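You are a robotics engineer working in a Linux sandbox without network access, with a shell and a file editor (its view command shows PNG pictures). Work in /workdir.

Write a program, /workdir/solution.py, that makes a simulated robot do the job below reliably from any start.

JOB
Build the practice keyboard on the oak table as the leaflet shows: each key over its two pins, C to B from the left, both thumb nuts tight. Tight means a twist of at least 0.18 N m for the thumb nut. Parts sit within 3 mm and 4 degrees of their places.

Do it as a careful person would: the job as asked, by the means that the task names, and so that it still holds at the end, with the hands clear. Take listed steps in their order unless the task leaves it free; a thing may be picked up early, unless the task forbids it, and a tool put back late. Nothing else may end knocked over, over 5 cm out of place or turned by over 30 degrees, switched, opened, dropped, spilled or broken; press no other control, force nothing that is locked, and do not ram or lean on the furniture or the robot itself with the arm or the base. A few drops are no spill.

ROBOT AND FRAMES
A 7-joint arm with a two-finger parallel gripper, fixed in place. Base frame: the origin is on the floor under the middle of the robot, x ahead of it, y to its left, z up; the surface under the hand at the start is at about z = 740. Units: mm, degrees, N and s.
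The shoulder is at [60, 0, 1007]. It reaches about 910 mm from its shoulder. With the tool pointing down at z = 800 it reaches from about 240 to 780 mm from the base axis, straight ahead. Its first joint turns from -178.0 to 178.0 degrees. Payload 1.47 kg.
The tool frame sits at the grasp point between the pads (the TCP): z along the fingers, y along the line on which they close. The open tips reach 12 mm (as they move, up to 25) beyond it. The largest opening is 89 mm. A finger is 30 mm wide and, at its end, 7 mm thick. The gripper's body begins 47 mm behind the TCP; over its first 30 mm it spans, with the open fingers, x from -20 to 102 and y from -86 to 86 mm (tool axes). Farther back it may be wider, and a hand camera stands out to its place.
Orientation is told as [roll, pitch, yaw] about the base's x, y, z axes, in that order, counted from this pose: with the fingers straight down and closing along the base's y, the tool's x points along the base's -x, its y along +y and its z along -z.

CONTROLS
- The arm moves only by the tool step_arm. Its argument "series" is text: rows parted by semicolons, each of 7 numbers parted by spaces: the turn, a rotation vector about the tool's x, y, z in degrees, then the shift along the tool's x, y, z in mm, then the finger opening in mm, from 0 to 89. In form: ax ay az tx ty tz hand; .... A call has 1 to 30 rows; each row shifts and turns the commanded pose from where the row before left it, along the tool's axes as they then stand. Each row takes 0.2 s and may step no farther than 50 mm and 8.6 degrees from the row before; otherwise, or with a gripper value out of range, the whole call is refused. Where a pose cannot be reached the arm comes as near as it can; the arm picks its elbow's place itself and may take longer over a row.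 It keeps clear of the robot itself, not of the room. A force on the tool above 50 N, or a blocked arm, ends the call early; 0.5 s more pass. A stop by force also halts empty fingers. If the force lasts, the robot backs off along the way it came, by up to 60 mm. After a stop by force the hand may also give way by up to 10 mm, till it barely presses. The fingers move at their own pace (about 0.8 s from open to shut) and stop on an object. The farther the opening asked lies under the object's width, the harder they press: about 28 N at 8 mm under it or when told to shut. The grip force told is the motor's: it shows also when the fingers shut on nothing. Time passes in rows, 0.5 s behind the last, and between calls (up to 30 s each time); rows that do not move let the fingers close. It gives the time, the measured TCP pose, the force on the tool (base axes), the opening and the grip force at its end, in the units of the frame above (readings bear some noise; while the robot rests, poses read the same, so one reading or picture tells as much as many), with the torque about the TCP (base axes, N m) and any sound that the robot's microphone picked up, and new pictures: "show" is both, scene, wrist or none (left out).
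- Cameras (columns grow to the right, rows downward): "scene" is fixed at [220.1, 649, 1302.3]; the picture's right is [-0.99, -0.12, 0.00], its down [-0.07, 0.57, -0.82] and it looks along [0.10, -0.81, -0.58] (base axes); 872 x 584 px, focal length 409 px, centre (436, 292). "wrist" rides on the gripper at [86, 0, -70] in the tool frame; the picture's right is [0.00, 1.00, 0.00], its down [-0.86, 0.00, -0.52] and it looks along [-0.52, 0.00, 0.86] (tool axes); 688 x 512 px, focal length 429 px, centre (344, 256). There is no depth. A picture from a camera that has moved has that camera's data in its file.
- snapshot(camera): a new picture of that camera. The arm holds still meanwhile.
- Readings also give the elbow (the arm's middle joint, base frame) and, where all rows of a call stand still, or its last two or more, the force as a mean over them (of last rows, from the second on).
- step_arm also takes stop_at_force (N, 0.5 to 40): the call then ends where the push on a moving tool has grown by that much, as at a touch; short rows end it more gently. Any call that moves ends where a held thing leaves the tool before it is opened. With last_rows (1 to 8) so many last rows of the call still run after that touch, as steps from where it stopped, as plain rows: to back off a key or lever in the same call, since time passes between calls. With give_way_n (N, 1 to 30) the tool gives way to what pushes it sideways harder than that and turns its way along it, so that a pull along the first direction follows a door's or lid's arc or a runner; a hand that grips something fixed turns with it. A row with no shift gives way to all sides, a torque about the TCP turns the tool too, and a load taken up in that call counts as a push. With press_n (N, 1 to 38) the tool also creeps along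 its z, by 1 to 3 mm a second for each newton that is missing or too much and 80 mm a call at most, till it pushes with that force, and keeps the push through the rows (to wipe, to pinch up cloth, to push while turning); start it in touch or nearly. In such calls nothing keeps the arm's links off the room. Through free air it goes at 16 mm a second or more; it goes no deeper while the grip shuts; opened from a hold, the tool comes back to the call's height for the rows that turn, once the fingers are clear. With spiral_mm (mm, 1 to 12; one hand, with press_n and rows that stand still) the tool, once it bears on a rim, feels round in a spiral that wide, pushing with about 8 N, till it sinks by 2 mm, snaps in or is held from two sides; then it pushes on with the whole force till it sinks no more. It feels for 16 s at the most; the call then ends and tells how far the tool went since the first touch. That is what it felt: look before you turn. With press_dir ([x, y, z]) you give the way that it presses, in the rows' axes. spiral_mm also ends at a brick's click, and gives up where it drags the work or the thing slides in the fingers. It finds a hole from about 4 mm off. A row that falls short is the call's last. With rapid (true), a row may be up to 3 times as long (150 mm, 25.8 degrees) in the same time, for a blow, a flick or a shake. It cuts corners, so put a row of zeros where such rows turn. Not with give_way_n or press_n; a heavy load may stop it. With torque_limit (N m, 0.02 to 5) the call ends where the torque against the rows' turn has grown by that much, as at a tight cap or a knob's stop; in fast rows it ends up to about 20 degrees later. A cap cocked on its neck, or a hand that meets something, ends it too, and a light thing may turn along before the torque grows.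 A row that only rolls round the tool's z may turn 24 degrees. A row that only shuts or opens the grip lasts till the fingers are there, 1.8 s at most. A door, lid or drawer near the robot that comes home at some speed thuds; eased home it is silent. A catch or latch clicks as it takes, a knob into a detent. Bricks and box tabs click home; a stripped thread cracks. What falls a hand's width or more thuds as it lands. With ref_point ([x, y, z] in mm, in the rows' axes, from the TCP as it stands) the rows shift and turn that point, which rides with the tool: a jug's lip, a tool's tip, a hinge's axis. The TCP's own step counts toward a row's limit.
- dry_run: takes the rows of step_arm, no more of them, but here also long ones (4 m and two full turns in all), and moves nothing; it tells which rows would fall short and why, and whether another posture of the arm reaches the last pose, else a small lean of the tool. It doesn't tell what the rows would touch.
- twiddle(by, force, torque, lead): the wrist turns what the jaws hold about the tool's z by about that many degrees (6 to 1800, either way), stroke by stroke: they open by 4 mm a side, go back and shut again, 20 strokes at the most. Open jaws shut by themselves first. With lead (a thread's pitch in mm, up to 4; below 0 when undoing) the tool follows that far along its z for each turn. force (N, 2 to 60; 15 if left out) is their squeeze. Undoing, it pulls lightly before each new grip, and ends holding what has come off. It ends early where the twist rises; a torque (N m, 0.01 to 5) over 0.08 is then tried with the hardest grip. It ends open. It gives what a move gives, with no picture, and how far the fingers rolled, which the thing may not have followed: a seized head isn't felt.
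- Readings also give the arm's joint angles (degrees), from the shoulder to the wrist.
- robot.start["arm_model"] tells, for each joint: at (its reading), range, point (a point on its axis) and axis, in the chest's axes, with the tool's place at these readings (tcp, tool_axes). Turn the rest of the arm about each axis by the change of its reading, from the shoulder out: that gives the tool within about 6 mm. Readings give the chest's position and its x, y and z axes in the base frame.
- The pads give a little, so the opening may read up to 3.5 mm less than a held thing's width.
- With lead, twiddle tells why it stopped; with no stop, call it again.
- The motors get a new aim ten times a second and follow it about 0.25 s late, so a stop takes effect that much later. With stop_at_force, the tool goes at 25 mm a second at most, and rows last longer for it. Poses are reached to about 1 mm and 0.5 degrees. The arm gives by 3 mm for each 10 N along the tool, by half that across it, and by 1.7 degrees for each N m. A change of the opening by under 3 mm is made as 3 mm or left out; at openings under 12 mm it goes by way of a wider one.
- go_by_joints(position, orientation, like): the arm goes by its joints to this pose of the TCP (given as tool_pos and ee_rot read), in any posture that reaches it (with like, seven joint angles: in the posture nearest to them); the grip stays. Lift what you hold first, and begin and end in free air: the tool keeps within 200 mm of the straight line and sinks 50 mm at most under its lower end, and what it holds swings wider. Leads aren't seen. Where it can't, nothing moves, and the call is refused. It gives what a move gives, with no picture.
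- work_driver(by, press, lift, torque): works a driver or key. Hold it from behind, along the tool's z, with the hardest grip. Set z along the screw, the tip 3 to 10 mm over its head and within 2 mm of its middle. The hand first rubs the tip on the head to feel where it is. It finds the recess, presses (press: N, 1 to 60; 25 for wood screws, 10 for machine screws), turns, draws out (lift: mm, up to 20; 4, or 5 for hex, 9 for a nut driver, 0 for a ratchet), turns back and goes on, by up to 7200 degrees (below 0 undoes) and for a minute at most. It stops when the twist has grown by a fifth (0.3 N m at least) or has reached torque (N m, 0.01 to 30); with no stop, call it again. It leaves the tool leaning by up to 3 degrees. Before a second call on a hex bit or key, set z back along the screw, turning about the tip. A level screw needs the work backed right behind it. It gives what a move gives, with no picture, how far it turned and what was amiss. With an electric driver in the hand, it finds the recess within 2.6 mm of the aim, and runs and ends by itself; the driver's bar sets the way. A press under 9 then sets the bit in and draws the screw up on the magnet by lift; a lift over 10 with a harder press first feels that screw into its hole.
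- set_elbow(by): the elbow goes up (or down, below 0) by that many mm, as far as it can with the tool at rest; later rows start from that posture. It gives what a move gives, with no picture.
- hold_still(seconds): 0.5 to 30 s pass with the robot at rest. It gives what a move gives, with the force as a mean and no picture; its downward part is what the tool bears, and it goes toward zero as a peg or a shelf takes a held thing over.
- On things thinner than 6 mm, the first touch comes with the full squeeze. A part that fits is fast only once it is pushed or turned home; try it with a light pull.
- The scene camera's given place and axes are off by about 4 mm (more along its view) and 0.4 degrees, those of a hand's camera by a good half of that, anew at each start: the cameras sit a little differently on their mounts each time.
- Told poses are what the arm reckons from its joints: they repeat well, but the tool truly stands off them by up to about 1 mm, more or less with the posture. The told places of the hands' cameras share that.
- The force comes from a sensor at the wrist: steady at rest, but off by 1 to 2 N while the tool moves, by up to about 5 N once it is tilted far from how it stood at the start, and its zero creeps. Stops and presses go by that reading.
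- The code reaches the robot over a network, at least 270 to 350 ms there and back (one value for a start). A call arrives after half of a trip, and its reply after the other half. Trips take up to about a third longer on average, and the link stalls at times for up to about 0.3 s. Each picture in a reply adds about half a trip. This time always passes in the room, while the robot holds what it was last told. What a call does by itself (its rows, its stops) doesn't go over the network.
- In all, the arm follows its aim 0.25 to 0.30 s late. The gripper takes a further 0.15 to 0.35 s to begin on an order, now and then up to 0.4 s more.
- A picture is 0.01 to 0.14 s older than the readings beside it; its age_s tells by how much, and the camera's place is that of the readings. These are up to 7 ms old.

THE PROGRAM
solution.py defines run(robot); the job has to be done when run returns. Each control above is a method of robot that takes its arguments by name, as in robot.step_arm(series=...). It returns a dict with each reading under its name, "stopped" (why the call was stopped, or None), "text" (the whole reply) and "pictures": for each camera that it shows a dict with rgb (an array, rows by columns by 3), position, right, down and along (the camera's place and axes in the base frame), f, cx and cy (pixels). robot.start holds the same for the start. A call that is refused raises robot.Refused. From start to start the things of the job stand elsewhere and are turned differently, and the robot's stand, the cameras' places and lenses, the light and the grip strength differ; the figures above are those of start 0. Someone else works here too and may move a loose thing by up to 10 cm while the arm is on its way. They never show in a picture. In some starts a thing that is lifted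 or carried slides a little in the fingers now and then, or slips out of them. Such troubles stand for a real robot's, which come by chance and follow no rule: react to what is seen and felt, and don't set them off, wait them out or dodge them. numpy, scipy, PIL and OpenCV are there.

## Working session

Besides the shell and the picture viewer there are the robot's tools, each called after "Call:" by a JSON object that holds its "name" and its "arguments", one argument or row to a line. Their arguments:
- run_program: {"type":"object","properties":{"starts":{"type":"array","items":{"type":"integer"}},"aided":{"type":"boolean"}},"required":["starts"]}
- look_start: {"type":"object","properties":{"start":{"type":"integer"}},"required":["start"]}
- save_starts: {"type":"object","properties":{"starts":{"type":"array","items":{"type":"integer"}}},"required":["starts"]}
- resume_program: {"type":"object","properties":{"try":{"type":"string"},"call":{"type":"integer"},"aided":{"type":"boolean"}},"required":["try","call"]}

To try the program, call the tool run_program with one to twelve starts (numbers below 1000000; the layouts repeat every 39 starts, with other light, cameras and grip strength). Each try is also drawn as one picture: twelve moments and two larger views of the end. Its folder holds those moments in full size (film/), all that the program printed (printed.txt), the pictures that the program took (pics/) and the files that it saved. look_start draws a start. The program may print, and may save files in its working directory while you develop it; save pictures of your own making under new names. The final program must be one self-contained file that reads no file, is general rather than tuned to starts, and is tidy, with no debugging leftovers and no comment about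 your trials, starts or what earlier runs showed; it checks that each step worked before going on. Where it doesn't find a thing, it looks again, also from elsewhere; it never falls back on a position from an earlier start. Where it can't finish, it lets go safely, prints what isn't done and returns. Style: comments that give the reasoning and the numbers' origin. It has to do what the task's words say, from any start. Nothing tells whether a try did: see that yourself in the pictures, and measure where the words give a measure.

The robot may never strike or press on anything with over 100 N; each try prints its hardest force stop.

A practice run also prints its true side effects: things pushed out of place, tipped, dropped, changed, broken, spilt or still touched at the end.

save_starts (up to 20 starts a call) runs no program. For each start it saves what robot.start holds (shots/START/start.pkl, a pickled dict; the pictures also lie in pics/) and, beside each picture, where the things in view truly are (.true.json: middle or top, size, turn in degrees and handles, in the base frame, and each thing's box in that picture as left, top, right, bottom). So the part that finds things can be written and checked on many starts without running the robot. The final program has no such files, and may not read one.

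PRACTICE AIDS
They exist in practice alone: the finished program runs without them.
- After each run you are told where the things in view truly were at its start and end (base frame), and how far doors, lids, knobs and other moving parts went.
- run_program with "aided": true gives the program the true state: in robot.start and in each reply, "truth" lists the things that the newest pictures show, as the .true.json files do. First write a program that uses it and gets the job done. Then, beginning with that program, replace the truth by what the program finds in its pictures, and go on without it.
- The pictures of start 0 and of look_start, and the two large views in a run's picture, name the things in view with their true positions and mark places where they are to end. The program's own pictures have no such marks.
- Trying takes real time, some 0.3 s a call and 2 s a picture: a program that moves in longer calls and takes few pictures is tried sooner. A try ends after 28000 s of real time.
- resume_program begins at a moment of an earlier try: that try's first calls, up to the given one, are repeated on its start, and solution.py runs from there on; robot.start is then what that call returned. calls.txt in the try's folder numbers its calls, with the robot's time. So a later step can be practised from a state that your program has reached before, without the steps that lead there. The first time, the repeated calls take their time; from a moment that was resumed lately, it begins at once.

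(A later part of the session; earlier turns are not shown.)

Call:
{"name": "run_program", "arguments": {
  "starts": [1056,1007,1013,1094,1064,1082,1052,1050,1001,1028,1023,1002]
}}

```text
start 1056: the program ran to its end; ended at 1145 s after 458 calls; force stops 0; side effects: none; picture: runs/055_start1056/film.png
truly, at the start (base frame, mm): red dot key middle [430.0, 328.0, 749.0], turned -6.0 degrees; orange dot key middle [584.0, 368.0, 749.0], turned 4.0 degrees; yellow dot key middle [276.0, 403.0, 749.0], turned 7.0 degrees; green dot key middle [489.0, 345.0, 749.0], turned 0.0 degrees; blue dot key middle [330.0, 345.0, 749.0], turned 0.0 degrees; purple dot key middle [534.0, 345.0, 749.0], turned 0.0 degrees; pink dot key middle [376.0, 344.0, 749.0], turned -1.0 degrees; sharp key middle [281.0, -171.0, 755.0], turned 180.0 degrees; sharp key middle [313.0, -176.0, 755.0], turned -180.0 degrees; sharp key middle [361.0, -223.0, 755.0], turned -175.0 degrees; sharp key middle [411.0, -182.0, 755.0], turned -180.0 degrees; sharp key middle [447.0, -190.0, 755.0], turned 178.0 degrees; end block middle [494.0, -196.0, 756.0], turned -180.0 degrees; end block middle [543.0, -227.0, 756.0], turned 178.0 degrees; key rail middle [265.0, 65.0, 747.0], turned -82.0 degrees; thumb nut middle [270.0, -305.0, 747.0], turned 146.0 degrees
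truly, at the end (base frame, mm): red dot key middle [447.0, 141.0, 778.0], turned -90.0 degrees; orange dot key middle [448.0, 118.0, 778.0], turned -90.0 degrees; yellow dot key middle [448.0, 94.0, 778.0], turned -90.0 degrees; green dot key middle [448.0, 70.0, 778.0], turned -90.0 degrees; blue dot key middle [448.0, 47.0, 778.0], turned -90.0 degrees; purple dot key middle [448.0, 24.0, 778.0], turned -90.0 degrees; pink dot key middle [448.0, 0.0, 778.0], turned -90.0 degrees; sharp key middle [473.0, 131.0, 784.0], turned -90.0 degrees; sharp key middle [473.0, 103.0, 784.0], turned -90.0 degrees; sharp key middle [473.0, 62.0, 784.0], turned -90.0 degrees; sharp key middle [473.0, 35.0, 784.0], turned -91.0 degrees; sharp key middle [472.0, 8.0, 784.0], turned -90.0 degrees; end block middle [448.0, 168.0, 773.0], turned -90.0 degrees; end block middle [448.0, -27.0, 773.0], turned -90.0 degrees; key rail middle [457.0, 71.0, 796.0], turned -90.0 degrees; thumb nut middle [456.0, 168.0, 810.0], turned -162.0 degrees
The keyboard is built.

start 1007: the program ran to its end; ended at 1084 s after 465 calls; force stops 0; side effects: none; picture: runs/055_start1007/film.png
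truly, at the start (base frame, mm): red dot key middle [490.0, 231.0, 749.0], turned 3.0 degrees; orange dot key middle [663.0, 274.0, 749.0], turned 0.0 degrees; yellow dot key middle [330.0, 233.0, 749.0], turned -5.0 degrees; green dot key middle [538.0, 242.0, 749.0], turned 0.0 degrees; blue dot key middle [380.0, 245.0, 749.0], turned 0.0 degrees; purple dot key middle [594.0, 269.0, 749.0], turned -7.0 degrees; pink dot key middle [425.0, 245.0, 749.0], turned 0.0 degrees; sharp key middle [323.0, -281.0, 755.0], turned -176.0 degrees; sharp key middle [365.0, -268.0, 755.0], turned 178.0 degrees; sharp key middle [413.0, -294.0, 755.0], turned 179.0 degrees; sharp key middle [447.0, -266.0, 755.0], turned -178.0 degrees; sharp key middle [491.0, -317.0, 755.0], turned 177.0 degrees; end block middle [552.0, -323.0, 756.0], turned -176.0 degrees; end block middle [633.0, -318.0, 756.0], turned -174.0 degrees; key rail middle [307.0, -37.0, 747.0], turned -90.0 degrees; thumb nut middle [357.0, -440.0, 747.0], turned 86.0 degrees
truly, at the end (base frame, mm): red dot key middle [498.0, 41.0, 778.0], turned -90.0 degrees; orange dot key middle [498.0, 17.0, 778.0], turned -90.0 degrees; yellow dot key middle [498.0, -6.0, 778.0], turned -90.0 degrees; green dot key middle [498.0, -30.0, 778.0], turned -90.0 degrees; blue dot key middle [498.0, -53.0, 778.0], turned -90.0 degrees; purple dot key middle [498.0, -76.0, 778.0], turned -90.0 degrees; pink dot key middle [498.0, -100.0, 778.0], turned -90.0 degrees; sharp key middle [523.0, 31.0, 784.0], turned -90.0 degrees; sharp key middle [524.0, 4.0, 784.0], turned -90.0 degrees; sharp key middle [523.0, -38.0, 784.0], turned -91.0 degrees; sharp key middle [523.0, -65.0, 784.0], turned -91.0 degrees; sharp key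 middle [523.0, -92.0, 784.0], turned -90.0 degrees; end block middle [498.0, 68.0, 773.0], turned -90.0 degrees; end block middle [498.0, -128.0, 773.0], turned -90.0 degrees; key rail middle [508.0, -30.0, 796.0], turned -90.0 degrees; thumb nut middle [507.0, 68.0, 810.0], turned 123.0 degrees
The keyboard is built.

start 1013: the program ran to its end; ended at 1509 s after 534 calls; force stops 0; side effects: none; picture: runs/055_start1013/film.png
truly, at the start (base frame, mm): red dot key middle [484.0, 344.0, 749.0], turned 178.0 degrees; orange dot key middle [648.0, 285.0, 749.0], turned -5.0 degrees; yellow dot key middle [335.0, 282.0, 749.0], turned -2.0 degrees; green dot key middle [535.0, 333.0, 749.0], turned -2.0 degrees; blue dot key middle [380.0, 295.0, 749.0], turned 0.0 degrees; purple dot key middle [584.0, 295.0, 749.0], turned 0.0 degrees; pink dot key middle [430.0, 328.0, 749.0], turned -2.0 degrees; sharp key middle [328.0, -268.0, 755.0], turned 178.0 degrees; sharp key middle [363.0, -226.0, 755.0], turned -180.0 degrees; sharp key middle [400.0, -257.0, 755.0], turned -178.0 degrees; sharp key middle [448.0, -237.0, 755.0], turned -7.0 degrees; sharp key middle [492.0, -226.0, 755.0], turned -180.0 degrees; end block middle [537.0, -251.0, 756.0], turned -178.0 degrees; end block middle [636.0, -255.0, 756.0], turned 163.0 degrees; key rail middle [326.0, -36.0, 747.0], turned -92.0 degrees; thumb nut middle [287.0, -355.0, 747.0], turned -23.0 degrees
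truly, at the end (base frame, mm): red dot key middle [498.0, 91.0, 778.0], turned -90.0 degrees; orange dot key middle [497.0, 67.0, 778.0], turned -90.0 degrees; yellow dot key middle [498.0, 44.0, 778.0], turned -90.0 degrees; green dot key middle [497.0, 21.0, 778.0], turned -90.0 degrees; blue dot key middle [498.0, -3.0, 778.0], turned -90.0 degrees; purple dot key middle [497.0, -27.0, 778.0], turned -90.0 degrees; pink dot key middle [498.0, -50.0, 778.0], turned -90.0 degrees; sharp key middle [523.0, 53.0, 784.0], turned -90.0 degrees; sharp key middle [523.0, 82.0, 784.0], turned -91.0 degrees; sharp key middle [524.0, 12.0, 784.0], turned -91.0 degrees; sharp key middle [524.0, -15.0, 784.0], turned -91.0 degrees; sharp key middle [523.0, -42.0, 784.0], turned -90.0 degrees; end block middle [498.0, 118.0, 773.0], turned -90.0 degrees; end block middle [498.0, -78.0, 773.0], turned -90.0 degrees; key rail middle [507.0, 21.0, 796.0], turned -90.0 degrees; thumb nut middle [506.0, 118.0, 810.0], turned 129.0 degrees
The keyboard is built.

start 1094: the program ran to its end; ended at 1119 s after 455 calls; force stops 0; side effects: none; picture: runs/055_start1094/film.png
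truly, at the start (base frame, mm): red dot key middle [189.0, 546.0, 749.0], turned 42.0 degrees; orange dot key middle [398.0, 609.0, 749.0], turned 46.0 degrees; yellow dot key middle [99.0, 444.0, 749.0], turned 44.0 degrees; green dot key middle [202.0, 617.0, 749.0], turned 51.0 degrees; blue dot key middle [139.0, 469.0, 749.0], turned 45.0 degrees; purple dot key middle [277.0, 657.0, 749.0], turned 40.0 degrees; pink dot key middle [163.0, 509.0, 749.0], turned 45.0 degrees; sharp key middle [451.0, 63.0, 755.0], turned -134.0 degrees; sharp key middle [480.0, 99.0, 755.0], turned -131.0 degrees; sharp key middle [522.0, 133.0, 755.0], turned -140.0 degrees; sharp key middle [544.0, 169.0, 755.0], turned -135.0 degrees; sharp key middle [590.0, 183.0, 755.0], turned -140.0 degrees; end block middle [630.0, 222.0, 756.0], turned -132.0 degrees; end block middle [715.0, 247.0, 756.0], turned 40.0 degrees; key rail middle [295.0, 237.0, 747.0], turned -41.0 degrees; thumb nut middle [576.0, -27.0, 747.0], turned -107.0 degrees
truly, at the end (base frame, mm): red dot key middle [359.0, 416.0, 778.0], turned -45.0 degrees; orange dot key middle [375.0, 399.0, 778.0], turned -45.0 degrees; yellow dot key middle [392.0, 383.0, 778.0], turned -45.0 degrees; green dot key middle [408.0, 367.0, 778.0], turned -45.0 degrees; blue dot key middle [425.0, 350.0, 778.0], turned -45.0 degrees; purple dot key middle [442.0, 334.0, 778.0], turned -45.0 degrees; pink dot key middle [459.0, 317.0, 778.0], turned -45.0 degrees; sharp key middle [383.0, 427.0, 784.0], turned -45.0 degrees; sharp key middle [403.0, 408.0, 784.0], turned -45.0 degrees; sharp key middle [432.0, 379.0, 784.0], turned -46.0 degrees; sharp key middle [451.0, 360.0, 784.0], turned -46.0 degrees; sharp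 key middle [470.0, 341.0, 784.0], turned -45.0 degrees; end block middle [340.0, 436.0, 773.0], turned -45.0 degrees; end block middle [478.0, 298.0, 773.0], turned -45.0 degrees; key rail middle [416.0, 373.0, 796.0], turned -45.0 degrees; thumb nut middle [346.0, 442.0, 810.0], turned -72.0 degrees
The keyboard is built.

start 1064: the program ran to its end; ended at 1249 s after 529 calls; force stops 0; side effects: none; picture: runs/055_start1064/film.png
truly, at the start (base frame, mm): red dot key middle [100.0, 640.0, 749.0], turned 49.0 degrees; orange dot key middle [283.0, 829.0, 749.0], turned 166.0 degrees; yellow dot key middle [-32.0, 536.0, 749.0], turned -137.0 degrees; green dot key middle [158.0, 677.0, 749.0], turned 46.0 degrees; blue dot key middle [39.0, 536.0, 749.0], turned 43.0 degrees; purple dot key middle [209.0, 690.0, 749.0], turned 45.0 degrees; pink dot key middle [93.0, 562.0, 749.0], turned 45.0 degrees; sharp key middle [370.0, 148.0, 755.0], turned 42.0 degrees; sharp key middle [465.0, 132.0, 755.0], turned -138.0 degrees; sharp key middle [444.0, 201.0, 755.0], turned -135.0 degrees; sharp key middle [493.0, 233.0, 755.0], turned -136.0 degrees; sharp key middle [508.0, 259.0, 755.0], turned -135.0 degrees; end block middle [576.0, 248.0, 756.0], turned -133.0 degrees; end block middle [629.0, 332.0, 756.0], turned -138.0 degrees; key rail middle [218.0, 326.0, 747.0], turned -47.0 degrees; thumb nut middle [484.0, 18.0, 747.0], turned -124.0 degrees
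truly, at the end (base frame, mm): red dot key middle [288.0, 487.0, 778.0], turned -45.0 degrees; orange dot key middle [304.0, 470.0, 778.0], turned -45.0 degrees; yellow dot key middle [321.0, 453.0, 778.0], turned -45.0 degrees; green dot key middle [338.0, 437.0, 778.0], turned -46.0 degrees; blue dot key middle [354.0, 420.0, 778.0], turned -46.0 degrees; purple dot key middle [371.0, 404.0, 778.0], turned -45.0 degrees; pink dot key middle [388.0, 386.0, 778.0], turned -44.0 degrees; sharp key middle [312.0, 498.0, 784.0], turned -45.0 degrees; sharp key middle [333.0, 478.0, 784.0], turned -45.0 degrees; sharp key middle [361.0, 449.0, 784.0], turned -46.0 degrees; sharp key middle [380.0, 429.0, 784.0], turned -45.0 degrees; sharp key middle [400.0, 411.0, 784.0], turned -45.0 degrees; end block middle [269.0, 507.0, 773.0], turned -45.0 degrees; end block middle [407.0, 368.0, 773.0], turned -45.0 degrees; key rail middle [344.0, 443.0, 796.0], turned -45.0 degrees; thumb nut middle [275.0, 512.0, 810.0], turned -84.0 degrees
The keyboard is built.

start 1082: the program ran to its end; ended at 1107 s after 469 calls; force stops 0; side effects: none; picture: runs/055_start1082/film.png
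truly, at the start (base frame, mm): red dot key middle [487.0, 422.0, 749.0], turned 4.0 degrees; orange dot key middle [771.0, 391.0, 749.0], turned 99.0 degrees; yellow dot key middle [315.0, 382.0, 749.0], turned 4.0 degrees; green dot key middle [539.0, 395.0, 749.0], turned 0.0 degrees; blue dot key middle [370.0, 389.0, 749.0], turned 5.0 degrees; purple dot key middle [602.0, 377.0, 749.0], turned -7.0 degrees; pink dot key middle [432.0, 397.0, 749.0], turned -3.0 degrees; sharp key middle [323.0, -131.0, 755.0], turned 178.0 degrees; sharp key middle [363.0, -126.0, 755.0], turned -180.0 degrees; sharp key middle [396.0, -109.0, 755.0], turned 180.0 degrees; sharp key middle [453.0, -109.0, 755.0], turned -176.0 degrees; sharp key middle [492.0, -126.0, 755.0], turned -180.0 degrees; end block middle [537.0, -138.0, 756.0], turned 178.0 degrees; end block middle [623.0, -135.0, 756.0], turned -176.0 degrees; key rail middle [298.0, 122.0, 747.0], turned -91.0 degrees; thumb nut middle [330.0, -287.0, 747.0], turned 37.0 degrees
truly, at the end (base frame, mm): red dot key middle [497.0, 191.0, 778.0], turned -90.0 degrees; orange dot key middle [497.0, 167.0, 778.0], turned -90.0 degrees; yellow dot key middle [497.0, 144.0, 778.0], turned -90.0 degrees; green dot key middle [497.0, 121.0, 778.0], turned -90.0 degrees; blue dot key middle [498.0, 97.0, 778.0], turned -90.0 degrees; purple dot key middle [498.0, 74.0, 778.0], turned -90.0 degrees; pink dot key middle [498.0, 50.0, 778.0], turned -90.0 degrees; sharp key middle [522.0, 181.0, 784.0], turned -90.0 degrees; sharp key middle [522.0, 153.0, 784.0], turned -90.0 degrees; sharp key middle [522.0, 112.0, 784.0], turned -91.0 degrees; sharp key middle [523.0, 85.0, 784.0], turned -91.0 degrees; sharp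 key middle [523.0, 58.0, 784.0], turned -90.0 degrees; end block middle [498.0, 219.0, 773.0], turned -90.0 degrees; end block middle [498.0, 22.0, 773.0], turned -89.0 degrees; key rail middle [506.0, 121.0, 796.0], turned -90.0 degrees; thumb nut middle [506.0, 218.0, 810.0], turned 77.0 degrees
The keyboard is built.

start 1052: the program ran to its end; ended at 1155 s after 494 calls; force stops 0; side effects: none; picture: runs/055_start1052/film.png
truly, at the start (base frame, mm): red dot key middle [484.0, 344.0, 749.0], turned 178.0 degrees; orange dot key middle [648.0, 285.0, 749.0], turned -5.0 degrees; yellow dot key middle [335.0, 282.0, 749.0], turned -2.0 degrees; green dot key middle [535.0, 333.0, 749.0], turned -2.0 degrees; blue dot key middle [380.0, 295.0, 749.0], turned 0.0 degrees; purple dot key middle [584.0, 295.0, 749.0], turned 0.0 degrees; pink dot key middle [430.0, 328.0, 749.0], turned -2.0 degrees; sharp key middle [328.0, -268.0, 755.0], turned 178.0 degrees; sharp key middle [363.0, -226.0, 755.0], turned -180.0 degrees; sharp key middle [400.0, -257.0, 755.0], turned -178.0 degrees; sharp key middle [448.0, -237.0, 755.0], turned -7.0 degrees; sharp key middle [492.0, -226.0, 755.0], turned -180.0 degrees; end block middle [537.0, -251.0, 756.0], turned -178.0 degrees; end block middle [636.0, -255.0, 756.0], turned 163.0 degrees; key rail middle [326.0, -36.0, 747.0], turned -92.0 degrees; thumb nut middle [287.0, -355.0, 747.0], turned -23.0 degrees
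truly, at the end (base frame, mm): red dot key middle [497.0, 91.0, 778.0], turned -90.0 degrees; orange dot key middle [497.0, 67.0, 778.0], turned -90.0 degrees; yellow dot key middle [498.0, 44.0, 778.0], turned -90.0 degrees; green dot key middle [497.0, 21.0, 778.0], turned -90.0 degrees; blue dot key middle [498.0, -3.0, 778.0], turned -90.0 degrees; purple dot key middle [497.0, -26.0, 778.0], turned -90.0 degrees; pink dot key middle [497.0, -50.0, 778.0], turned -90.0 degrees; sharp key middle [523.0, 53.0, 784.0], turned -90.0 degrees; sharp key middle [523.0, 82.0, 784.0], turned -90.0 degrees; sharp key middle [523.0, 12.0, 784.0], turned -91.0 degrees; sharp key middle [523.0, -15.0, 784.0], turned -91.0 degrees; sharp key middle [523.0, -42.0, 784.0], turned -90.0 degrees; end block middle [498.0, 118.0, 773.0], turned -90.0 degrees; end block middle [498.0, -78.0, 773.0], turned -90.0 degrees; key rail middle [506.0, 20.0, 796.0], turned -90.0 degrees; thumb nut middle [506.0, 118.0, 810.0], turned 23.0 degrees
The keyboard is built.

start 1050: the program ran to its end; ended at 1160 s after 512 calls; force stops 0; side effects: none; picture: runs/055_start1050/film.png
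truly, at the start (base frame, mm): red dot key middle [185.0, 659.0, 749.0], turned 44.0 degrees; orange dot key middle [357.0, 746.0, 749.0], turned 45.0 degrees; yellow dot key middle [71.0, 521.0, 749.0], turned 38.0 degrees; green dot key middle [231.0, 674.0, 749.0], turned 44.0 degrees; blue dot key middle [129.0, 547.0, 749.0], turned 48.0 degrees; purple dot key middle [284.0, 731.0, 749.0], turned 37.0 degrees; pink dot key middle [153.0, 620.0, 749.0], turned 49.0 degrees; sharp key middle [457.0, 137.0, 755.0], turned -135.0 degrees; sharp key middle [521.0, 151.0, 755.0], turned -137.0 degrees; sharp key middle [518.0, 198.0, 755.0], turned -135.0 degrees; sharp key middle [547.0, 248.0, 755.0], turned -131.0 degrees; sharp key middle [600.0, 255.0, 755.0], turned 40.0 degrees; end block middle [636.0, 276.0, 756.0], turned -135.0 degrees; end block middle [723.0, 344.0, 756.0], turned -161.0 degrees; key rail middle [280.0, 314.0, 747.0], turned -55.0 degrees; thumb nut middle [422.0, 114.0, 747.0], turned 24.0 degrees
truly, at the end (base frame, mm): red dot key middle [359.0, 486.0, 778.0], turned -45.0 degrees; orange dot key middle [376.0, 470.0, 778.0], turned -45.0 degrees; yellow dot key middle [392.0, 453.0, 778.0], turned -45.0 degrees; green dot key middle [409.0, 437.0, 778.0], turned -45.0 degrees; blue dot key middle [425.0, 420.0, 778.0], turned -45.0 degrees; purple dot key middle [442.0, 403.0, 778.0], turned -45.0 degrees; pink dot key middle [459.0, 387.0, 778.0], turned -45.0 degrees; sharp key middle [384.0, 498.0, 784.0], turned -45.0 degrees; sharp key middle [405.0, 479.0, 784.0], turned -45.0 degrees; sharp key middle [432.0, 449.0, 784.0], turned -46.0 degrees; sharp key middle [451.0, 430.0, 784.0], turned -46.0 degrees; sharp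 key middle [471.0, 410.0, 784.0], turned -45.0 degrees; end block middle [340.0, 506.0, 773.0], turned -46.0 degrees; end block middle [479.0, 367.0, 773.0], turned -45.0 degrees; key rail middle [416.0, 443.0, 796.0], turned -45.0 degrees; thumb nut middle [346.0, 512.0, 810.0], turned 43.0 degrees
The keyboard is built.

start 1001: the program ran to its end; ended at 1149 s after 474 calls; force stops 0; side effects: none; picture: runs/055_start1001/film.png
truly, at the start (base frame, mm): red dot key middle [487.0, 388.0, 749.0], turned 4.0 degrees; orange dot key middle [711.0, 477.0, 749.0], turned 177.0 degrees; yellow dot key middle [308.0, 392.0, 749.0], turned -12.0 degrees; green dot key middle [542.0, 400.0, 749.0], turned 0.0 degrees; blue dot key middle [379.0, 412.0, 749.0], turned -2.0 degrees; purple dot key middle [595.0, 430.0, 749.0], turned 4.0 degrees; pink dot key middle [429.0, 393.0, 749.0], turned 2.0 degrees; sharp key middle [283.0, -55.0, 755.0], turned -177.0 degrees; sharp key middle [334.0, -158.0, 755.0], turned 171.0 degrees; sharp key middle [401.0, -120.0, 755.0], turned 170.0 degrees; sharp key middle [452.0, -118.0, 755.0], turned 179.0 degrees; sharp key middle [498.0, -117.0, 755.0], turned -177.0 degrees; end block middle [548.0, -166.0, 756.0], turned -178.0 degrees; end block middle [625.0, -137.0, 756.0], turned 178.0 degrees; key rail middle [326.0, 123.0, 747.0], turned -88.0 degrees; thumb nut middle [359.0, -302.0, 747.0], turned 86.0 degrees
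truly, at the end (base frame, mm): red dot key middle [498.0, 191.0, 778.0], turned -90.0 degrees; orange dot key middle [498.0, 167.0, 778.0], turned -90.0 degrees; yellow dot key middle [498.0, 144.0, 778.0], turned -90.0 degrees; green dot key middle [498.0, 120.0, 778.0], turned -90.0 degrees; blue dot key middle [498.0, 97.0, 778.0], turned -90.0 degrees; purple dot key middle [497.0, 74.0, 778.0], turned -90.0 degrees; pink dot key middle [498.0, 50.0, 778.0], turned -90.0 degrees; sharp key middle [523.0, 181.0, 784.0], turned -90.0 degrees; sharp key middle [523.0, 153.0, 784.0], turned -90.0 degrees; sharp key middle [523.0, 112.0, 784.0], turned -91.0 degrees; sharp key middle [523.0, 85.0, 784.0], turned -91.0 degrees; sharp key middle [523.0, 58.0, 784.0], turned -90.0 degrees; end block middle [498.0, 217.0, 773.0], turned -90.0 degrees; end block middle [498.0, 22.0, 773.0], turned -90.0 degrees; key rail middle [507.0, 120.0, 796.0], turned -90.0 degrees; thumb nut middle [507.0, 218.0, 810.0], turned 136.0 degrees
The keyboard is built.

start 1028: the program ran to its end; ended at 1272 s after 545 calls; force stops 0; side effects: none; picture: runs/055_start1028/film.png
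truly, at the start (base frame, mm): red dot key middle [203.0, 535.0, 749.0], turned 43.0 degrees; orange dot key middle [378.0, 766.0, 749.0], turned -92.0 degrees; yellow dot key middle [120.0, 414.0, 749.0], turned 47.0 degrees; green dot key middle [227.0, 578.0, 749.0], turned 45.0 degrees; blue dot key middle [119.0, 487.0, 749.0], turned 48.0 degrees; purple dot key middle [265.0, 654.0, 749.0], turned 42.0 degrees; pink dot key middle [177.0, 498.0, 749.0], turned 44.0 degrees; sharp key middle [484.0, 52.0, 755.0], turned -133.0 degrees; sharp key middle [501.0, 90.0, 755.0], turned -133.0 degrees; sharp key middle [510.0, 137.0, 755.0], turned -138.0 degrees; sharp key middle [567.0, 143.0, 755.0], turned -139.0 degrees; sharp key middle [582.0, 207.0, 755.0], turned -134.0 degrees; end block middle [636.0, 205.0, 756.0], turned -135.0 degrees; end block middle [742.0, 265.0, 756.0], turned 33.0 degrees; key rail middle [299.0, 218.0, 747.0], turned -48.0 degrees; thumb nut middle [612.0, -2.0, 747.0], turned -47.0 degrees
truly, at the end (base frame, mm): red dot key middle [358.0, 416.0, 778.0], turned -45.0 degrees; orange dot key middle [375.0, 400.0, 778.0], turned -45.0 degrees; yellow dot key middle [392.0, 383.0, 778.0], turned -45.0 degrees; green dot key middle [408.0, 367.0, 778.0], turned -45.0 degrees; blue dot key middle [425.0, 350.0, 778.0], turned -45.0 degrees; purple dot key middle [442.0, 333.0, 778.0], turned -45.0 degrees; pink dot key middle [458.0, 317.0, 778.0], turned -45.0 degrees; sharp key middle [383.0, 428.0, 784.0], turned -46.0 degrees; sharp key middle [403.0, 408.0, 784.0], turned -45.0 degrees; sharp key middle [432.0, 378.0, 784.0], turned -46.0 degrees; sharp key middle [452.0, 359.0, 784.0], turned -45.0 degrees; sharp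 key middle [470.0, 340.0, 784.0], turned -45.0 degrees; end block middle [339.0, 436.0, 773.0], turned -45.0 degrees; end block middle [478.0, 298.0, 773.0], turned -45.0 degrees; key rail middle [415.0, 373.0, 796.0], turned -45.0 degrees; thumb nut middle [346.0, 442.0, 810.0], turned -17.0 degrees
The keyboard is built.

start 1023: the program ran to its end; ended at 1362 s after 548 calls; force stops 0; side effects: none; picture: runs/055_start1023/film.png
truly, at the start (base frame, mm): red dot key middle [209.0, 535.0, 749.0], turned 45.0 degrees; orange dot key middle [332.0, 777.0, 749.0], turned -144.0 degrees; yellow dot key middle [90.0, 433.0, 749.0], turned 45.0 degrees; green dot key middle [243.0, 578.0, 749.0], turned 50.0 degrees; blue dot key middle [159.0, 452.0, 749.0], turned -134.0 degrees; purple dot key middle [316.0, 640.0, 749.0], turned 42.0 degrees; pink dot key middle [189.0, 483.0, 749.0], turned 44.0 degrees; sharp key middle [490.0, 33.0, 755.0], turned -134.0 degrees; sharp key middle [519.0, 78.0, 755.0], turned -131.0 degrees; sharp key middle [568.0, 98.0, 755.0], turned -135.0 degrees; sharp key middle [583.0, 122.0, 755.0], turned -135.0 degrees; sharp key middle [602.0, 159.0, 755.0], turned -140.0 degrees; end block middle [669.0, 172.0, 756.0], turned -140.0 degrees; end block middle [711.0, 225.0, 756.0], turned -137.0 degrees; key rail middle [269.0, 228.0, 747.0], turned -46.0 degrees; thumb nut middle [617.0, -56.0, 747.0], turned -84.0 degrees
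truly, at the end (base frame, mm): red dot key middle [394.0, 381.0, 778.0], turned -45.0 degrees; orange dot key middle [411.0, 364.0, 778.0], turned -45.0 degrees; yellow dot key middle [427.0, 348.0, 778.0], turned -45.0 degrees; green dot key middle [444.0, 331.0, 778.0], turned -45.0 degrees; blue dot key middle [460.0, 315.0, 778.0], turned -45.0 degrees; purple dot key middle [477.0, 298.0, 778.0], turned -45.0 degrees; pink dot key middle [494.0, 281.0, 778.0], turned -45.0 degrees; sharp key middle [418.0, 392.0, 784.0], turned -46.0 degrees; sharp key middle [439.0, 372.0, 784.0], turned -45.0 degrees; sharp key middle [467.0, 343.0, 784.0], turned -46.0 degrees; sharp key middle [486.0, 324.0, 784.0], turned -46.0 degrees; sharp key middle [505.0, 305.0, 784.0], turned -45.0 degrees; end block middle [375.0, 401.0, 773.0], turned -45.0 degrees; end block middle [513.0, 262.0, 773.0], turned -45.0 degrees; key rail middle [450.0, 338.0, 796.0], turned -45.0 degrees; thumb nut middle [381.0, 406.0, 810.0], turned -56.0 degrees
The keyboard is built.

start 1002: the program ran to its end; ended at 1205 s after 506 calls; force stops 0; side effects: none; picture: runs/055_start1002/film.png
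truly, at the start (base frame, mm): red dot key middle [216.0, 597.0, 749.0], turned 49.0 degrees; orange dot key middle [338.0, 696.0, 749.0], turned 45.0 degrees; yellow dot key middle [111.0, 474.0, 749.0], turned 39.0 degrees; green dot key middle [271.0, 629.0, 749.0], turned 50.0 degrees; blue dot key middle [143.0, 536.0, 749.0], turned 43.0 degrees; purple dot key middle [311.0, 657.0, 749.0], turned 45.0 degrees; pink dot key middle [198.0, 544.0, 749.0], turned 45.0 degrees; sharp key middle [482.0, 106.0, 755.0], turned -131.0 degrees; sharp key middle [543.0, 129.0, 755.0], turned -136.0 degrees; sharp key middle [566.0, 157.0, 755.0], turned -131.0 degrees; sharp key middle [591.0, 196.0, 755.0], turned -135.0 degrees; sharp key middle [663.0, 206.0, 755.0], turned -135.0 degrees; end block middle [677.0, 252.0, 756.0], turned -138.0 degrees; end block middle [730.0, 325.0, 756.0], turned -128.0 degrees; key rail middle [301.0, 301.0, 747.0], turned -48.0 degrees; thumb nut middle [636.0, 10.0, 747.0], turned -7.0 degrees
truly, at the end (base frame, mm): red dot key middle [394.0, 452.0, 778.0], turned -45.0 degrees; orange dot key middle [411.0, 434.0, 778.0], turned -45.0 degrees; yellow dot key middle [427.0, 418.0, 778.0], turned -45.0 degrees; green dot key middle [444.0, 402.0, 778.0], turned -45.0 degrees; blue dot key middle [460.0, 385.0, 778.0], turned -45.0 degrees; purple dot key middle [477.0, 369.0, 778.0], turned -45.0 degrees; pink dot key middle [494.0, 352.0, 778.0], turned -45.0 degrees; sharp key middle [418.0, 463.0, 784.0], turned -45.0 degrees; sharp key middle [439.0, 443.0, 784.0], turned -45.0 degrees; sharp key middle [467.0, 414.0, 784.0], turned -46.0 degrees; sharp key middle [487.0, 395.0, 784.0], turned -46.0 degrees; sharp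 key middle [506.0, 375.0, 784.0], turned -45.0 degrees; end block middle [375.0, 471.0, 773.0], turned -45.0 degrees; end block middle [513.0, 333.0, 773.0], turned -45.0 degrees; key rail middle [450.0, 408.0, 796.0], turned -45.0 degrees; thumb nut middle [381.0, 477.0, 810.0], turned 23.0 degrees
The keyboard is built.
```

```bash
cd /workdir; ls runs | tail -15; grep TROUBLE runs/055_*/trace.txt | grep -v "found no way" | cut -c1-220
```

```text
054_start1044
054_start130
054_start135
055_start1001
055_start1002
055_start1007
055_start1013
055_start1023
055_start1028
055_start1050
055_start1052
055_start1056
055_start1064
055_start1082
055_start1094
runs/055_start1002/trace.txt:   !! TROUBLE the fingers met something at the F key close_on<take<fetch
runs/055_start1007/trace.txt:   !! TROUBLE the fingers met something at the F key close_on<take<fetch
runs/055_start1013/trace.txt:   !! TROUBLE the fingers met something at the D key close_on<take<fetch
runs/055_start1013/trace.txt:   !! TROUBLE stopped in row 3: the held thing left the tool; the commanded pose is now the measured one move<lift<fetch
runs/055_start1013/trace.txt:   !! TROUBLE the held thing left the tool; the commanded pose is now the measured one travel<install<build
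runs/055_start1023/trace.txt:   !! TROUBLE stopped in row 3: the held thing left the tool; the commanded pose is now the measured one move<lift<fetch
runs/055_start1023/trace.txt:   !! TROUBLE stopped in row 3: the held thing left the tool; the commanded pose is now the measured one move<lift<fetch
runs/055_start1023/trace.txt:   !! TROUBLE the thumb nut is not in the fingers close_on<take<fetch
runs/055_start1028/trace.txt:   !! TROUBLE the fingers met something at the E key close_on<take<fetch
runs/055_start1028/trace.txt:   !! TROUBLE the D key is not in the fingers close_on<take<shift
runs/055_start1052/trace.txt:   !! TROUBLE stopped in row 4: the held thing left the tool; the commanded pose is now the measured one move<lift<fetch
runs/055_start1052/trace.txt:   !! TROUBLE stopped in row 3: the held thing left the tool; the commanded pose is now the measured one move<lift<fetch
runs/055_start1064/trace.txt:   !! TROUBLE the fingers met something at the F key close_on<take<fetch
runs/055_start1082/trace.txt:   !! TROUBLE stopped in row 4: the held thing left the tool; the commanded pose is now the measured one move<carry_to<shift
```

```bash
cd /workdir; cat src/a_head.py src/b_things.py src/c_arm.py
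```

```text
"""Builds the practice keyboard in the leaflet's order: white keys, sharps, end blocks, key rail, thumb nuts.

Everything is found with the hand camera.  Each part is looked at just before it is gripped, measured again
in the fingers, lowered over its pins by feel, and looked at once more where it sits.

Units are mm, degrees and N.  A pose is a 4x4 matrix.  The frame and every part have their own axes: x toward
the back of the keyboard, y to the player's left, z up.  A part's origin is the foot of its main hole; the
frame's is on the table, under the middle of the row of balance pins.
"""
from collections import Counter, namedtuple
from contextlib import suppress
from functools import cache, cached_property
from itertools import product

import cv2
import numpy as np
from scipy.spatial.transform import Rotation


class Trouble(Exception):
    """A step did not work out."""


# ---------------------------------------------------------------- poses

def pose(x=0., y=0., z=0., yaw=0., pitch=0., roll=0.):
    T = np.eye(4)
    T[:3, :3] = Rotation.from_euler('ZYX', [yaw, pitch, roll], degrees=True).as_matrix()
    T[:3, 3] = x, y, z
    return T


def twist(shift, turn):
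    """The pose made of a shift and a rotation vector."""
    T = np.eye(4)
    T[:3, :3] = cv2.Rodrigues(np.radians(np.array(turn, float)))[0]
    T[:3, 3] = shift
    return T


def hand_pose(x, y, z, yaw, lean=0., side=0.):
    """Fingers down, camera toward yaw; lean swings the fingers toward the camera's side."""
    return pose(x, y, z, yaw, -lean, side) @ np.diag([1., -1, -1, 1])


inv = np.linalg.inv


def apply(T, points):
    return np.asarray(points, float) @ T[:3, :3].T + T[:3, 3]


def turn_of(T):
    return Rotation.from_matrix(T[:3, :3]).as_rotvec(degrees=True)


def yaw_of(T):
    return np.degrees(np.arctan2(T[1, 0], T[0, 0]))


def wrap(angle):
    return (angle + 180) % 360 - 180


def raised(T, by):
    return pose(z=by) @ T


def box(x0, x1, y0, y1, z0, z1):
    return np.array([[x, y, z] for x in (x0, x1) for y in (y0, y1) for z in (z0, z1)], float)


# ---------------------------------------------------------------- the things
# All sizes were triangulated from hand-camera pictures of the kit.

TABLE = 740.
# Heights over the table: where the keys, blocks, rail and nuts come to rest, and the tops of pins and studs.
KEY_SEAT, BLOCK_SEAT, RAIL_SEAT, NUT_SEAT = 29., 17., 49., 63.
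KEY_TOP, PIN_TOP, STUD_TOP = 47., 56.2, 74.7
STUD_X, STUD_Y = -14., 98.

# An octave is 164 wide.  As on a piano, C to E share their 3/7 of it among five tails, F to B the rest among seven.
HEAD_PITCH = 164 / 7
SLOTS = ([82 - (k + .5) * 3 * HEAD_PITCH / 5 for k in range(5)]
         + [82 - 3 * HEAD_PITCH - (k + .5) * 4 * HEAD_PITCH / 7 for k in range(7)])
# Each white key: its slot and the hue of its dot.
WHITES = {'C': (0, 3), 'D': (2, 28), 'E': (4, 52), 'F': (5, 120), 'G': (7, 215), 'A': (9, 280), 'B': (11, 338)}

RED, GREEN, BLUE, GREY = np.array([[1., 0, 0], [0, 1, 0], [0, 0, 1], [.4, .4, .2]])
ANY = np.zeros(3)


def oblong(x, length, width, z):
    return np.array([[x + a * length / 2, b * width / 2, z] for a, b in ((-1, -1), (1, -1), (1, 1), (-1, 1))])


def circle(x, r, z, n=12):
    a = np.arange(n) * 2 * np.pi / n
    return np.c_[x + r * np.cos(a), r * np.sin(a), np.full(n, z)]


def on_sides(profile):
    """The same patch on both sides of a key's tail, from its outline in x and height."""
    return [(np.c_[profile[:, 0], np.full(len(profile), y), profile[:, 1]], -GREY) for y in (-6.2, 6.2)]


class Shape:
    """What a thing looks like: convex solids, and flat marks on its faces.  The marks that face up are its patches.

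    Each comes with a tone, the mix of colours that is stronger inside its outline than outside (ANY: unknown).
    """

    def __init__(self, name, kind, solids, marks=(), holes=(), upright=None, quarters=0, turn=np.eye(4)):
        self.name, self.kind, self.solids, self.marks, self.holes = name, kind, solids, marks, holes
        # For a thing that has fallen over: its upright shape, by how many quarters it has turned, and that turn.
        self.upright, self.quarters, self.turn = upright or self, quarters, turn
        self.corners, body = np.vstack([points for points, _ in solids]), solids[0][0]
        (self.front, _, _), (self.back, _, self.height) = self.corners.min(0), self.corners.max(0)
        self.width, self.middle = np.ptp(body[:, 1]), np.array([(self.front + self.back) / 2, 0, self.height / 2])
        self.top = body[:, 2].max()
        self.patches = [mark for mark in marks if mark[0][:, 2].min() > self.top - 1]
        # Lying on a head that stands proud, it sinks about the head's rear edge till its back end is on the table.
        edge, proud = solids[-1][0][:, 0].max(), body[:, 2].min() - self.corners[:, 2].min()
        self.rest = pose(edge, pitch=np.degrees(np.arctan2(proud, self.back - edge))) @ pose(-edge)


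@cache
def rolled(shape, quarters):
    """The shape as it lies after rolling over to its right by so many quarter turns."""
    if not quarters:
        return shape
    turn = pose(roll=90 * quarters)
    across = apply(turn, shape.solids[0][0])[:, 1]
    T = pose(0, -(across.min() + across.max()) / 2, -apply(turn, shape.corners)[:, 2].min()) @ turn
    solids, marks = ([(apply(T, points), tone) for points, tone in pieces] for pieces in (shape.solids, shape.marks))
    return Shape(shape.name, shape.kind, solids, marks, (), shape, quarters, T)


# Two slots go through each key, and two lead weights show on its sides.
KEY_MARKS = [(oblong(x, length, 3.7, z), -GREY) for z in (0, 18) for x, length in ((0, 5), (47, 8.6))] \
    + [mark for x in (76.5, 92.5) for mark in on_sides(circle(x, 6.2, 0) + [0, 9, 0])]


def white_key(name):
    shift = 82 - (list(WHITES).index(name) + .5) * HEAD_PITCH - SLOTS[WHITES[name][0]]
    solids = [(box(-100, 102, -6.2, 6.2, 0, 18), ANY), (box(-148.5, -98, shift - 11.25, shift + 11.25, 0, 18), ANY)]
    shape = Shape(name + ' key', 'white', solids, KEY_MARKS, (0, 47))
    shape.hue, shape.dot = WHITES[name][1], circle(-131, 7, 18) + [0, shift, 0]
    return shape


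WHITE_KEYS = {name: white_key(name) for name in WHITES}
SHARP = Shape('sharp', 'sharp',
              [(box(-26, 102, -6.2, 6.2, 0, 18), ANY),
               (np.vstack([box(-96, -24, -6.2, 6.2, 0, 18), box(-90.5, -24, -5, 5, 18, 30)]), ANY)],
              KEY_MARKS + on_sides(oblong(-60, 72, 24, 0) + [0, 18, 0]), (0, 47))
BLOCK = Shape('end block', 'block',
              [(np.vstack([box(-104, 115.5, -14, 14, 0, 32), box(-134.5, -104, -14, 14, 0, 14.5)]), ANY)],
              [(circle(x, 3.75, z), -GREY) for z in (0, 32) for x in (0, 91)], (0, 91))
RAIL = Shape('key rail', 'rail', [(box(-111, 111, -7.5, 7.5, 0, 14), ANY)],
             [(circle(x, 3.75, 14), -RED) for x in (-98, 98)], (-98, 98))
# A nut's side has the table's colour, so only its top is looked for.
NUT = Shape('thumb nut', 'nut', [(circle(0, 12.9, 14, 24), ANY)], [(circle(0, 3.2, 14), -RED)], (0,))
# Under its disc of 10 mm is a collar of 4 mm.  On its rim, the nut has the collar toward x.
NUT_ON_RIM = Shape(NUT.name, NUT.kind,
                   [(apply(pose(z=12.9, pitch=90), np.vstack([circle(0, r, x, 16) for x in ends])), ANY)
                    for r, ends in ((12.9, (-5, 5)), (7.5, (5, 9)))], upright=NUT, quarters=1)
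NUT_UPTURNED = Shape(NUT.name, NUT.kind, [(circle(0, 12.9, 10, 24), ANY)],
                     [(circle(0, 7.9, 14, 24), GREY), *NUT.marks], upright=NUT, quarters=2)
# The frame is known by its three felts.  BOARD and PINS enclose it.
FRAME = Shape('frame', 'frame',
              [(box(-141, -78.3, -82, 82, 17, 19), -RED), (box(80, 98, -82, 82, 27.7, 29), -RED),
               (box(-3, 3, -82, 82, 27.6, 29), -GREEN)])
BOARD = Shape('board', 'frame', [(box(-157, 109, -113, 113, 0, 17.5), ANY), (box(-157, 109, -84, 84, 0, 30), ANY),
                                 (box(-157, -146, -113, 113, 0, 35), ANY)])
PINS = Shape('pins', 'frame', [(box(x - 3, x + 3, -80, 80, 0, PIN_TOP), ANY) for x in (0, 47)]
             + [(box(x - 5, x + 5, y - 5, y + 5, 0, STUD_TOP), ANY) for x in (STUD_X, 77) for y in (-STUD_Y, STUD_Y)])
# The room given to a part that stands on end.
POLE = Shape('pole', 'pole', [(box(-40, 40, -40, 40, 0, 280), ANY)])
# The leaflet leans back on a stand; its origin is the middle of its lower edge.
LEAFLET = np.array([[x, y, z] for x, z in ((0, 0), (160, 268), (175, 0)) for y in (-222, 222)], float)

SIDES = {'left': STUD_Y, 'right': -STUD_Y}
Place = namedtuple('Place', 'name shape pose')
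# The leaflet's steps 2 to 6; its step 1 is the frame, which lies ready.
STEPS = [[Place(name + ' key', WHITE_KEYS[name], pose(0, SLOTS[slot], KEY_SEAT)) for name, (slot, _) in WHITES.items()],
         [Place(name + ' sharp', SHARP, pose(0, SLOTS[WHITES[name][0] + 1], KEY_SEAT)) for name in 'CDFGA'],
         [Place(side + ' end block', BLOCK, pose(STUD_X, y, BLOCK_SEAT)) for side, y in SIDES.items()],
         [Place('key rail', RAIL, pose(STUD_X, 0, RAIL_SEAT, 90))],
         [Place(side + ' thumb nut', NUT, pose(STUD_X, y, NUT_SEAT)) for side, y in SIDES.items()]]


# ---------------------------------------------------------------- the arm

SHOULDER = np.array([60., 0.])
MAST = 135.                     # the bearing of the stand's mast, as seen from the shoulder
REACH = 980.                    # nothing farther from the shoulder can be one of the parts
LEVEL = np.diag([-1., 1, -1])   # the tool's axes at roll = pitch = yaw = 0


def bearing(p):
    return np.degrees(np.arctan2(p[1] - SHOULDER[1], p[0] - SHOULDER[0]))


def radius(p):
    return np.hypot(p[0] - SHOULDER[0], p[1] - SHOULDER[1])


def polar(r, angle):
    return SHOULDER + r * np.array([np.cos(np.radians(angle)), np.sin(np.radians(angle))])


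def tip_length(opening):
    """How far the fingertips reach beyond the TCP (felt against the table at these openings)."""
    return np.interp(opening, [0, 13, 28, 50, 70, 89], [24.7, 25.8, 25.4, 23.5, 19.5, 12.4])


class Arm:
    def __init__(self, robot):
        self.robot = robot
        start, model = robot.start, robot.start['arm_model']
        axes, origin = np.array(start['chest axes']).T, np.array(start['chest position'])
        self.zero, self.limits = np.array(model['at']), np.array(model['range'])
        self.pivots = np.array(model['point']) @ axes.T + origin
        self.hinges = np.array(model['axis']) @ axes.T
        self.hinges /= np.linalg.norm(self.hinges, axis=1)[:, None]
        self.home = twist(axes @ model['tcp'] + origin, (0, 0, 0))
        self.home[:3, :3] = axes @ np.array(model['tool_axes']).T
        self.opening, self.aim = 89., self.home
        self.note(start)
        self.aim = self.at

    def note(self, reading):
        """Take in a reply.  Returns why the arm stopped early, or None."""
        self.width, self.angles = reading['width'], np.array(reading['joint angles'])
        self.at = pose(*reading['tool_pos'], *reading['ee_rot'][::-1])
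        self.at[:3, :3] = self.at[:3, :3] @ LEVEL
        # Rows are relative, so the commanded pose is only reckoned.  The arm follows it in steps of about 1 mm
        # and 0.5 degrees; whatever the measured pose differs by beyond half a step corrects the reckoning.
        shift, turn = (self.at - self.aim)[:3, 3], turn_of(self.at @ inv(self.aim))
        aim = twist((0, 0, 0), np.clip(-turn, -.3, .3)) @ self.at
        aim[:3, 3] = self.at[:3, 3] - np.clip(.8 * shift, -.5, .5)
        self.aim = aim
        return reading['stopped']

    def forward(self, q):
        """The tool's pose at these joint angles, and its Jacobian (a radian counts as 300 mm)."""
        T, hinges, pivots = np.eye(4), [], []
        for hinge, pivot, angle in zip(self.hinges, self.pivots, q - self.zero):
            hinges.append(T[:3, :3] @ hinge)
            pivots.append(apply(T, pivot))
            joint = twist((0, 0, 0), hinge * angle)
            joint[:3, 3] = pivot - joint[:3, :3] @ pivot
            T = T @ joint
        T, hinges = T @ self.home, np.array(hinges)
        return T, np.vstack([np.cross(hinges, T[:3, 3] - pivots).T, 300 * hinges.T])

    def joints(self, T):
        """Joint angles for T with the elbow up and a margin to every limit, or None."""
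        if np.linalg.norm(apply(T, [0, 0, -270]) - self.pivots[1]) > 725:   # the arm's length up to there
            return None
        toward = bearing(T[:2, 3])
        q = np.array([toward, 15, 0, 110, 0, 50, wrap(toward - np.degrees(np.arctan2(T[0, 1], -T[1, 1])))])
        moving = [0, 1, 3, 4, 5, 6]
        for _ in range(30):
            here, J = self.forward(q)
            miss = np.r_[T[:3, 3] - here[:3, 3], 300 * np.radians(turn_of(T @ inv(here)))]
            if np.linalg.norm(miss) < .1:
                q[6] = wrap(q[6])
                # Below 38 degrees of elbow bend the arm is stretched out.
                inside = np.all((q > self.limits[:, 0] + .5) & (q < self.limits[:, 1] - .5)) and q[3] > 38
                return q if inside else None
            J = J[:, moving]
            step = np.degrees(np.linalg.solve(J.T @ J + 25 * np.eye(6), J.T @ miss))
            q[moving] += step * min(1, 20 / abs(step).max())
        return None

    def order(self, control, **arguments):
        """Use one of the robot's controls.  Returns why the arm stopped early, or None."""
        try:
            return self.note(getattr(self.robot, control)(**arguments))
        except self.robot.Refused as refusal:
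            self.aim = self.at
            raise Trouble(refusal) from None

    def path(self, start, end):
        """The tool's poses while the joints go evenly from one set of angles to another."""
        return [self.forward(q)[0] for q in np.linspace(start, end, int(abs(end - start).sum() / 3) + 2)[1:]]

    def swing(self, T, angles):
        """Go by the joints.  Unlike rows, this keeps the elbow up and brings the wrist back from its stops."""
        self.aim = T
        orientation = Rotation.from_matrix(T[:3, :3] @ LEVEL).as_euler('xyz', degrees=True)
        try:
            return self.order('go_by_joints', position=T[:3, 3].tolist(), orientation=orientation.tolist(),
                              like=angles.tolist())
        except Trouble:   # the elbow would come near the stand's mast; with rows the arm steers it round
            return self.through(self.path(self.angles, angles) + [T])

    def unfold(self):
        """Set the upper arm upright, fingers down.  An elbow that is out to one side can then come round
        about the upper arm; swung round from where it is, it would dip the hand toward the table."""
        first, _, third, *_, last = self.angles
        angles = np.array([first, 0, third, 100, 0, 80, last])
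        self.swing(self.forward(angles)[0], angles)

    def through(self, poses, opening=None, **options):
        """One row for each pose."""
        if opening is not None:
            self.opening = float(opening)
        for first in range(0, len(poses), 30):
            rows = []
            for T in poses[first:first + 30]:
                step, self.aim = inv(self.aim) @ T, T
                rows.append(' '.join('%.3f' % n for n in (*turn_of(step), *step[:3, 3], self.opening)))
            stopped = self.order('step_arm', series='; '.join(rows), **options)
            if stopped or np.linalg.norm((self.at - T)[:3, 3]) > 12:
                return stopped or 'the arm has fallen short'
        return None

    def line(self, goal, step=30., opening=None, **options):
        shift, turn = goal[:3, 3] - self.aim[:3, 3], turn_of(inv(self.aim) @ goal)
        n = int(max(1, np.ceil(np.linalg.norm(shift) / step), np.ceil(np.linalg.norm(turn) / 7)))
        poses = [twist(shift * k / n, (0, 0, 0)) @ self.aim @ twist((0, 0, 0), turn * k / n)
                 for k in range(1, n + 1)]
        return self.through(poses, opening, **options)

    def grip(self, opening):
        return self.through([self.aim] * 3, opening)

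    def spiral(self):
        """Feel round for the hole, and go down it as far as 3 N will take the part."""
        return self.through([self.aim] * 2, press_n=3, spiral_mm=3)
```

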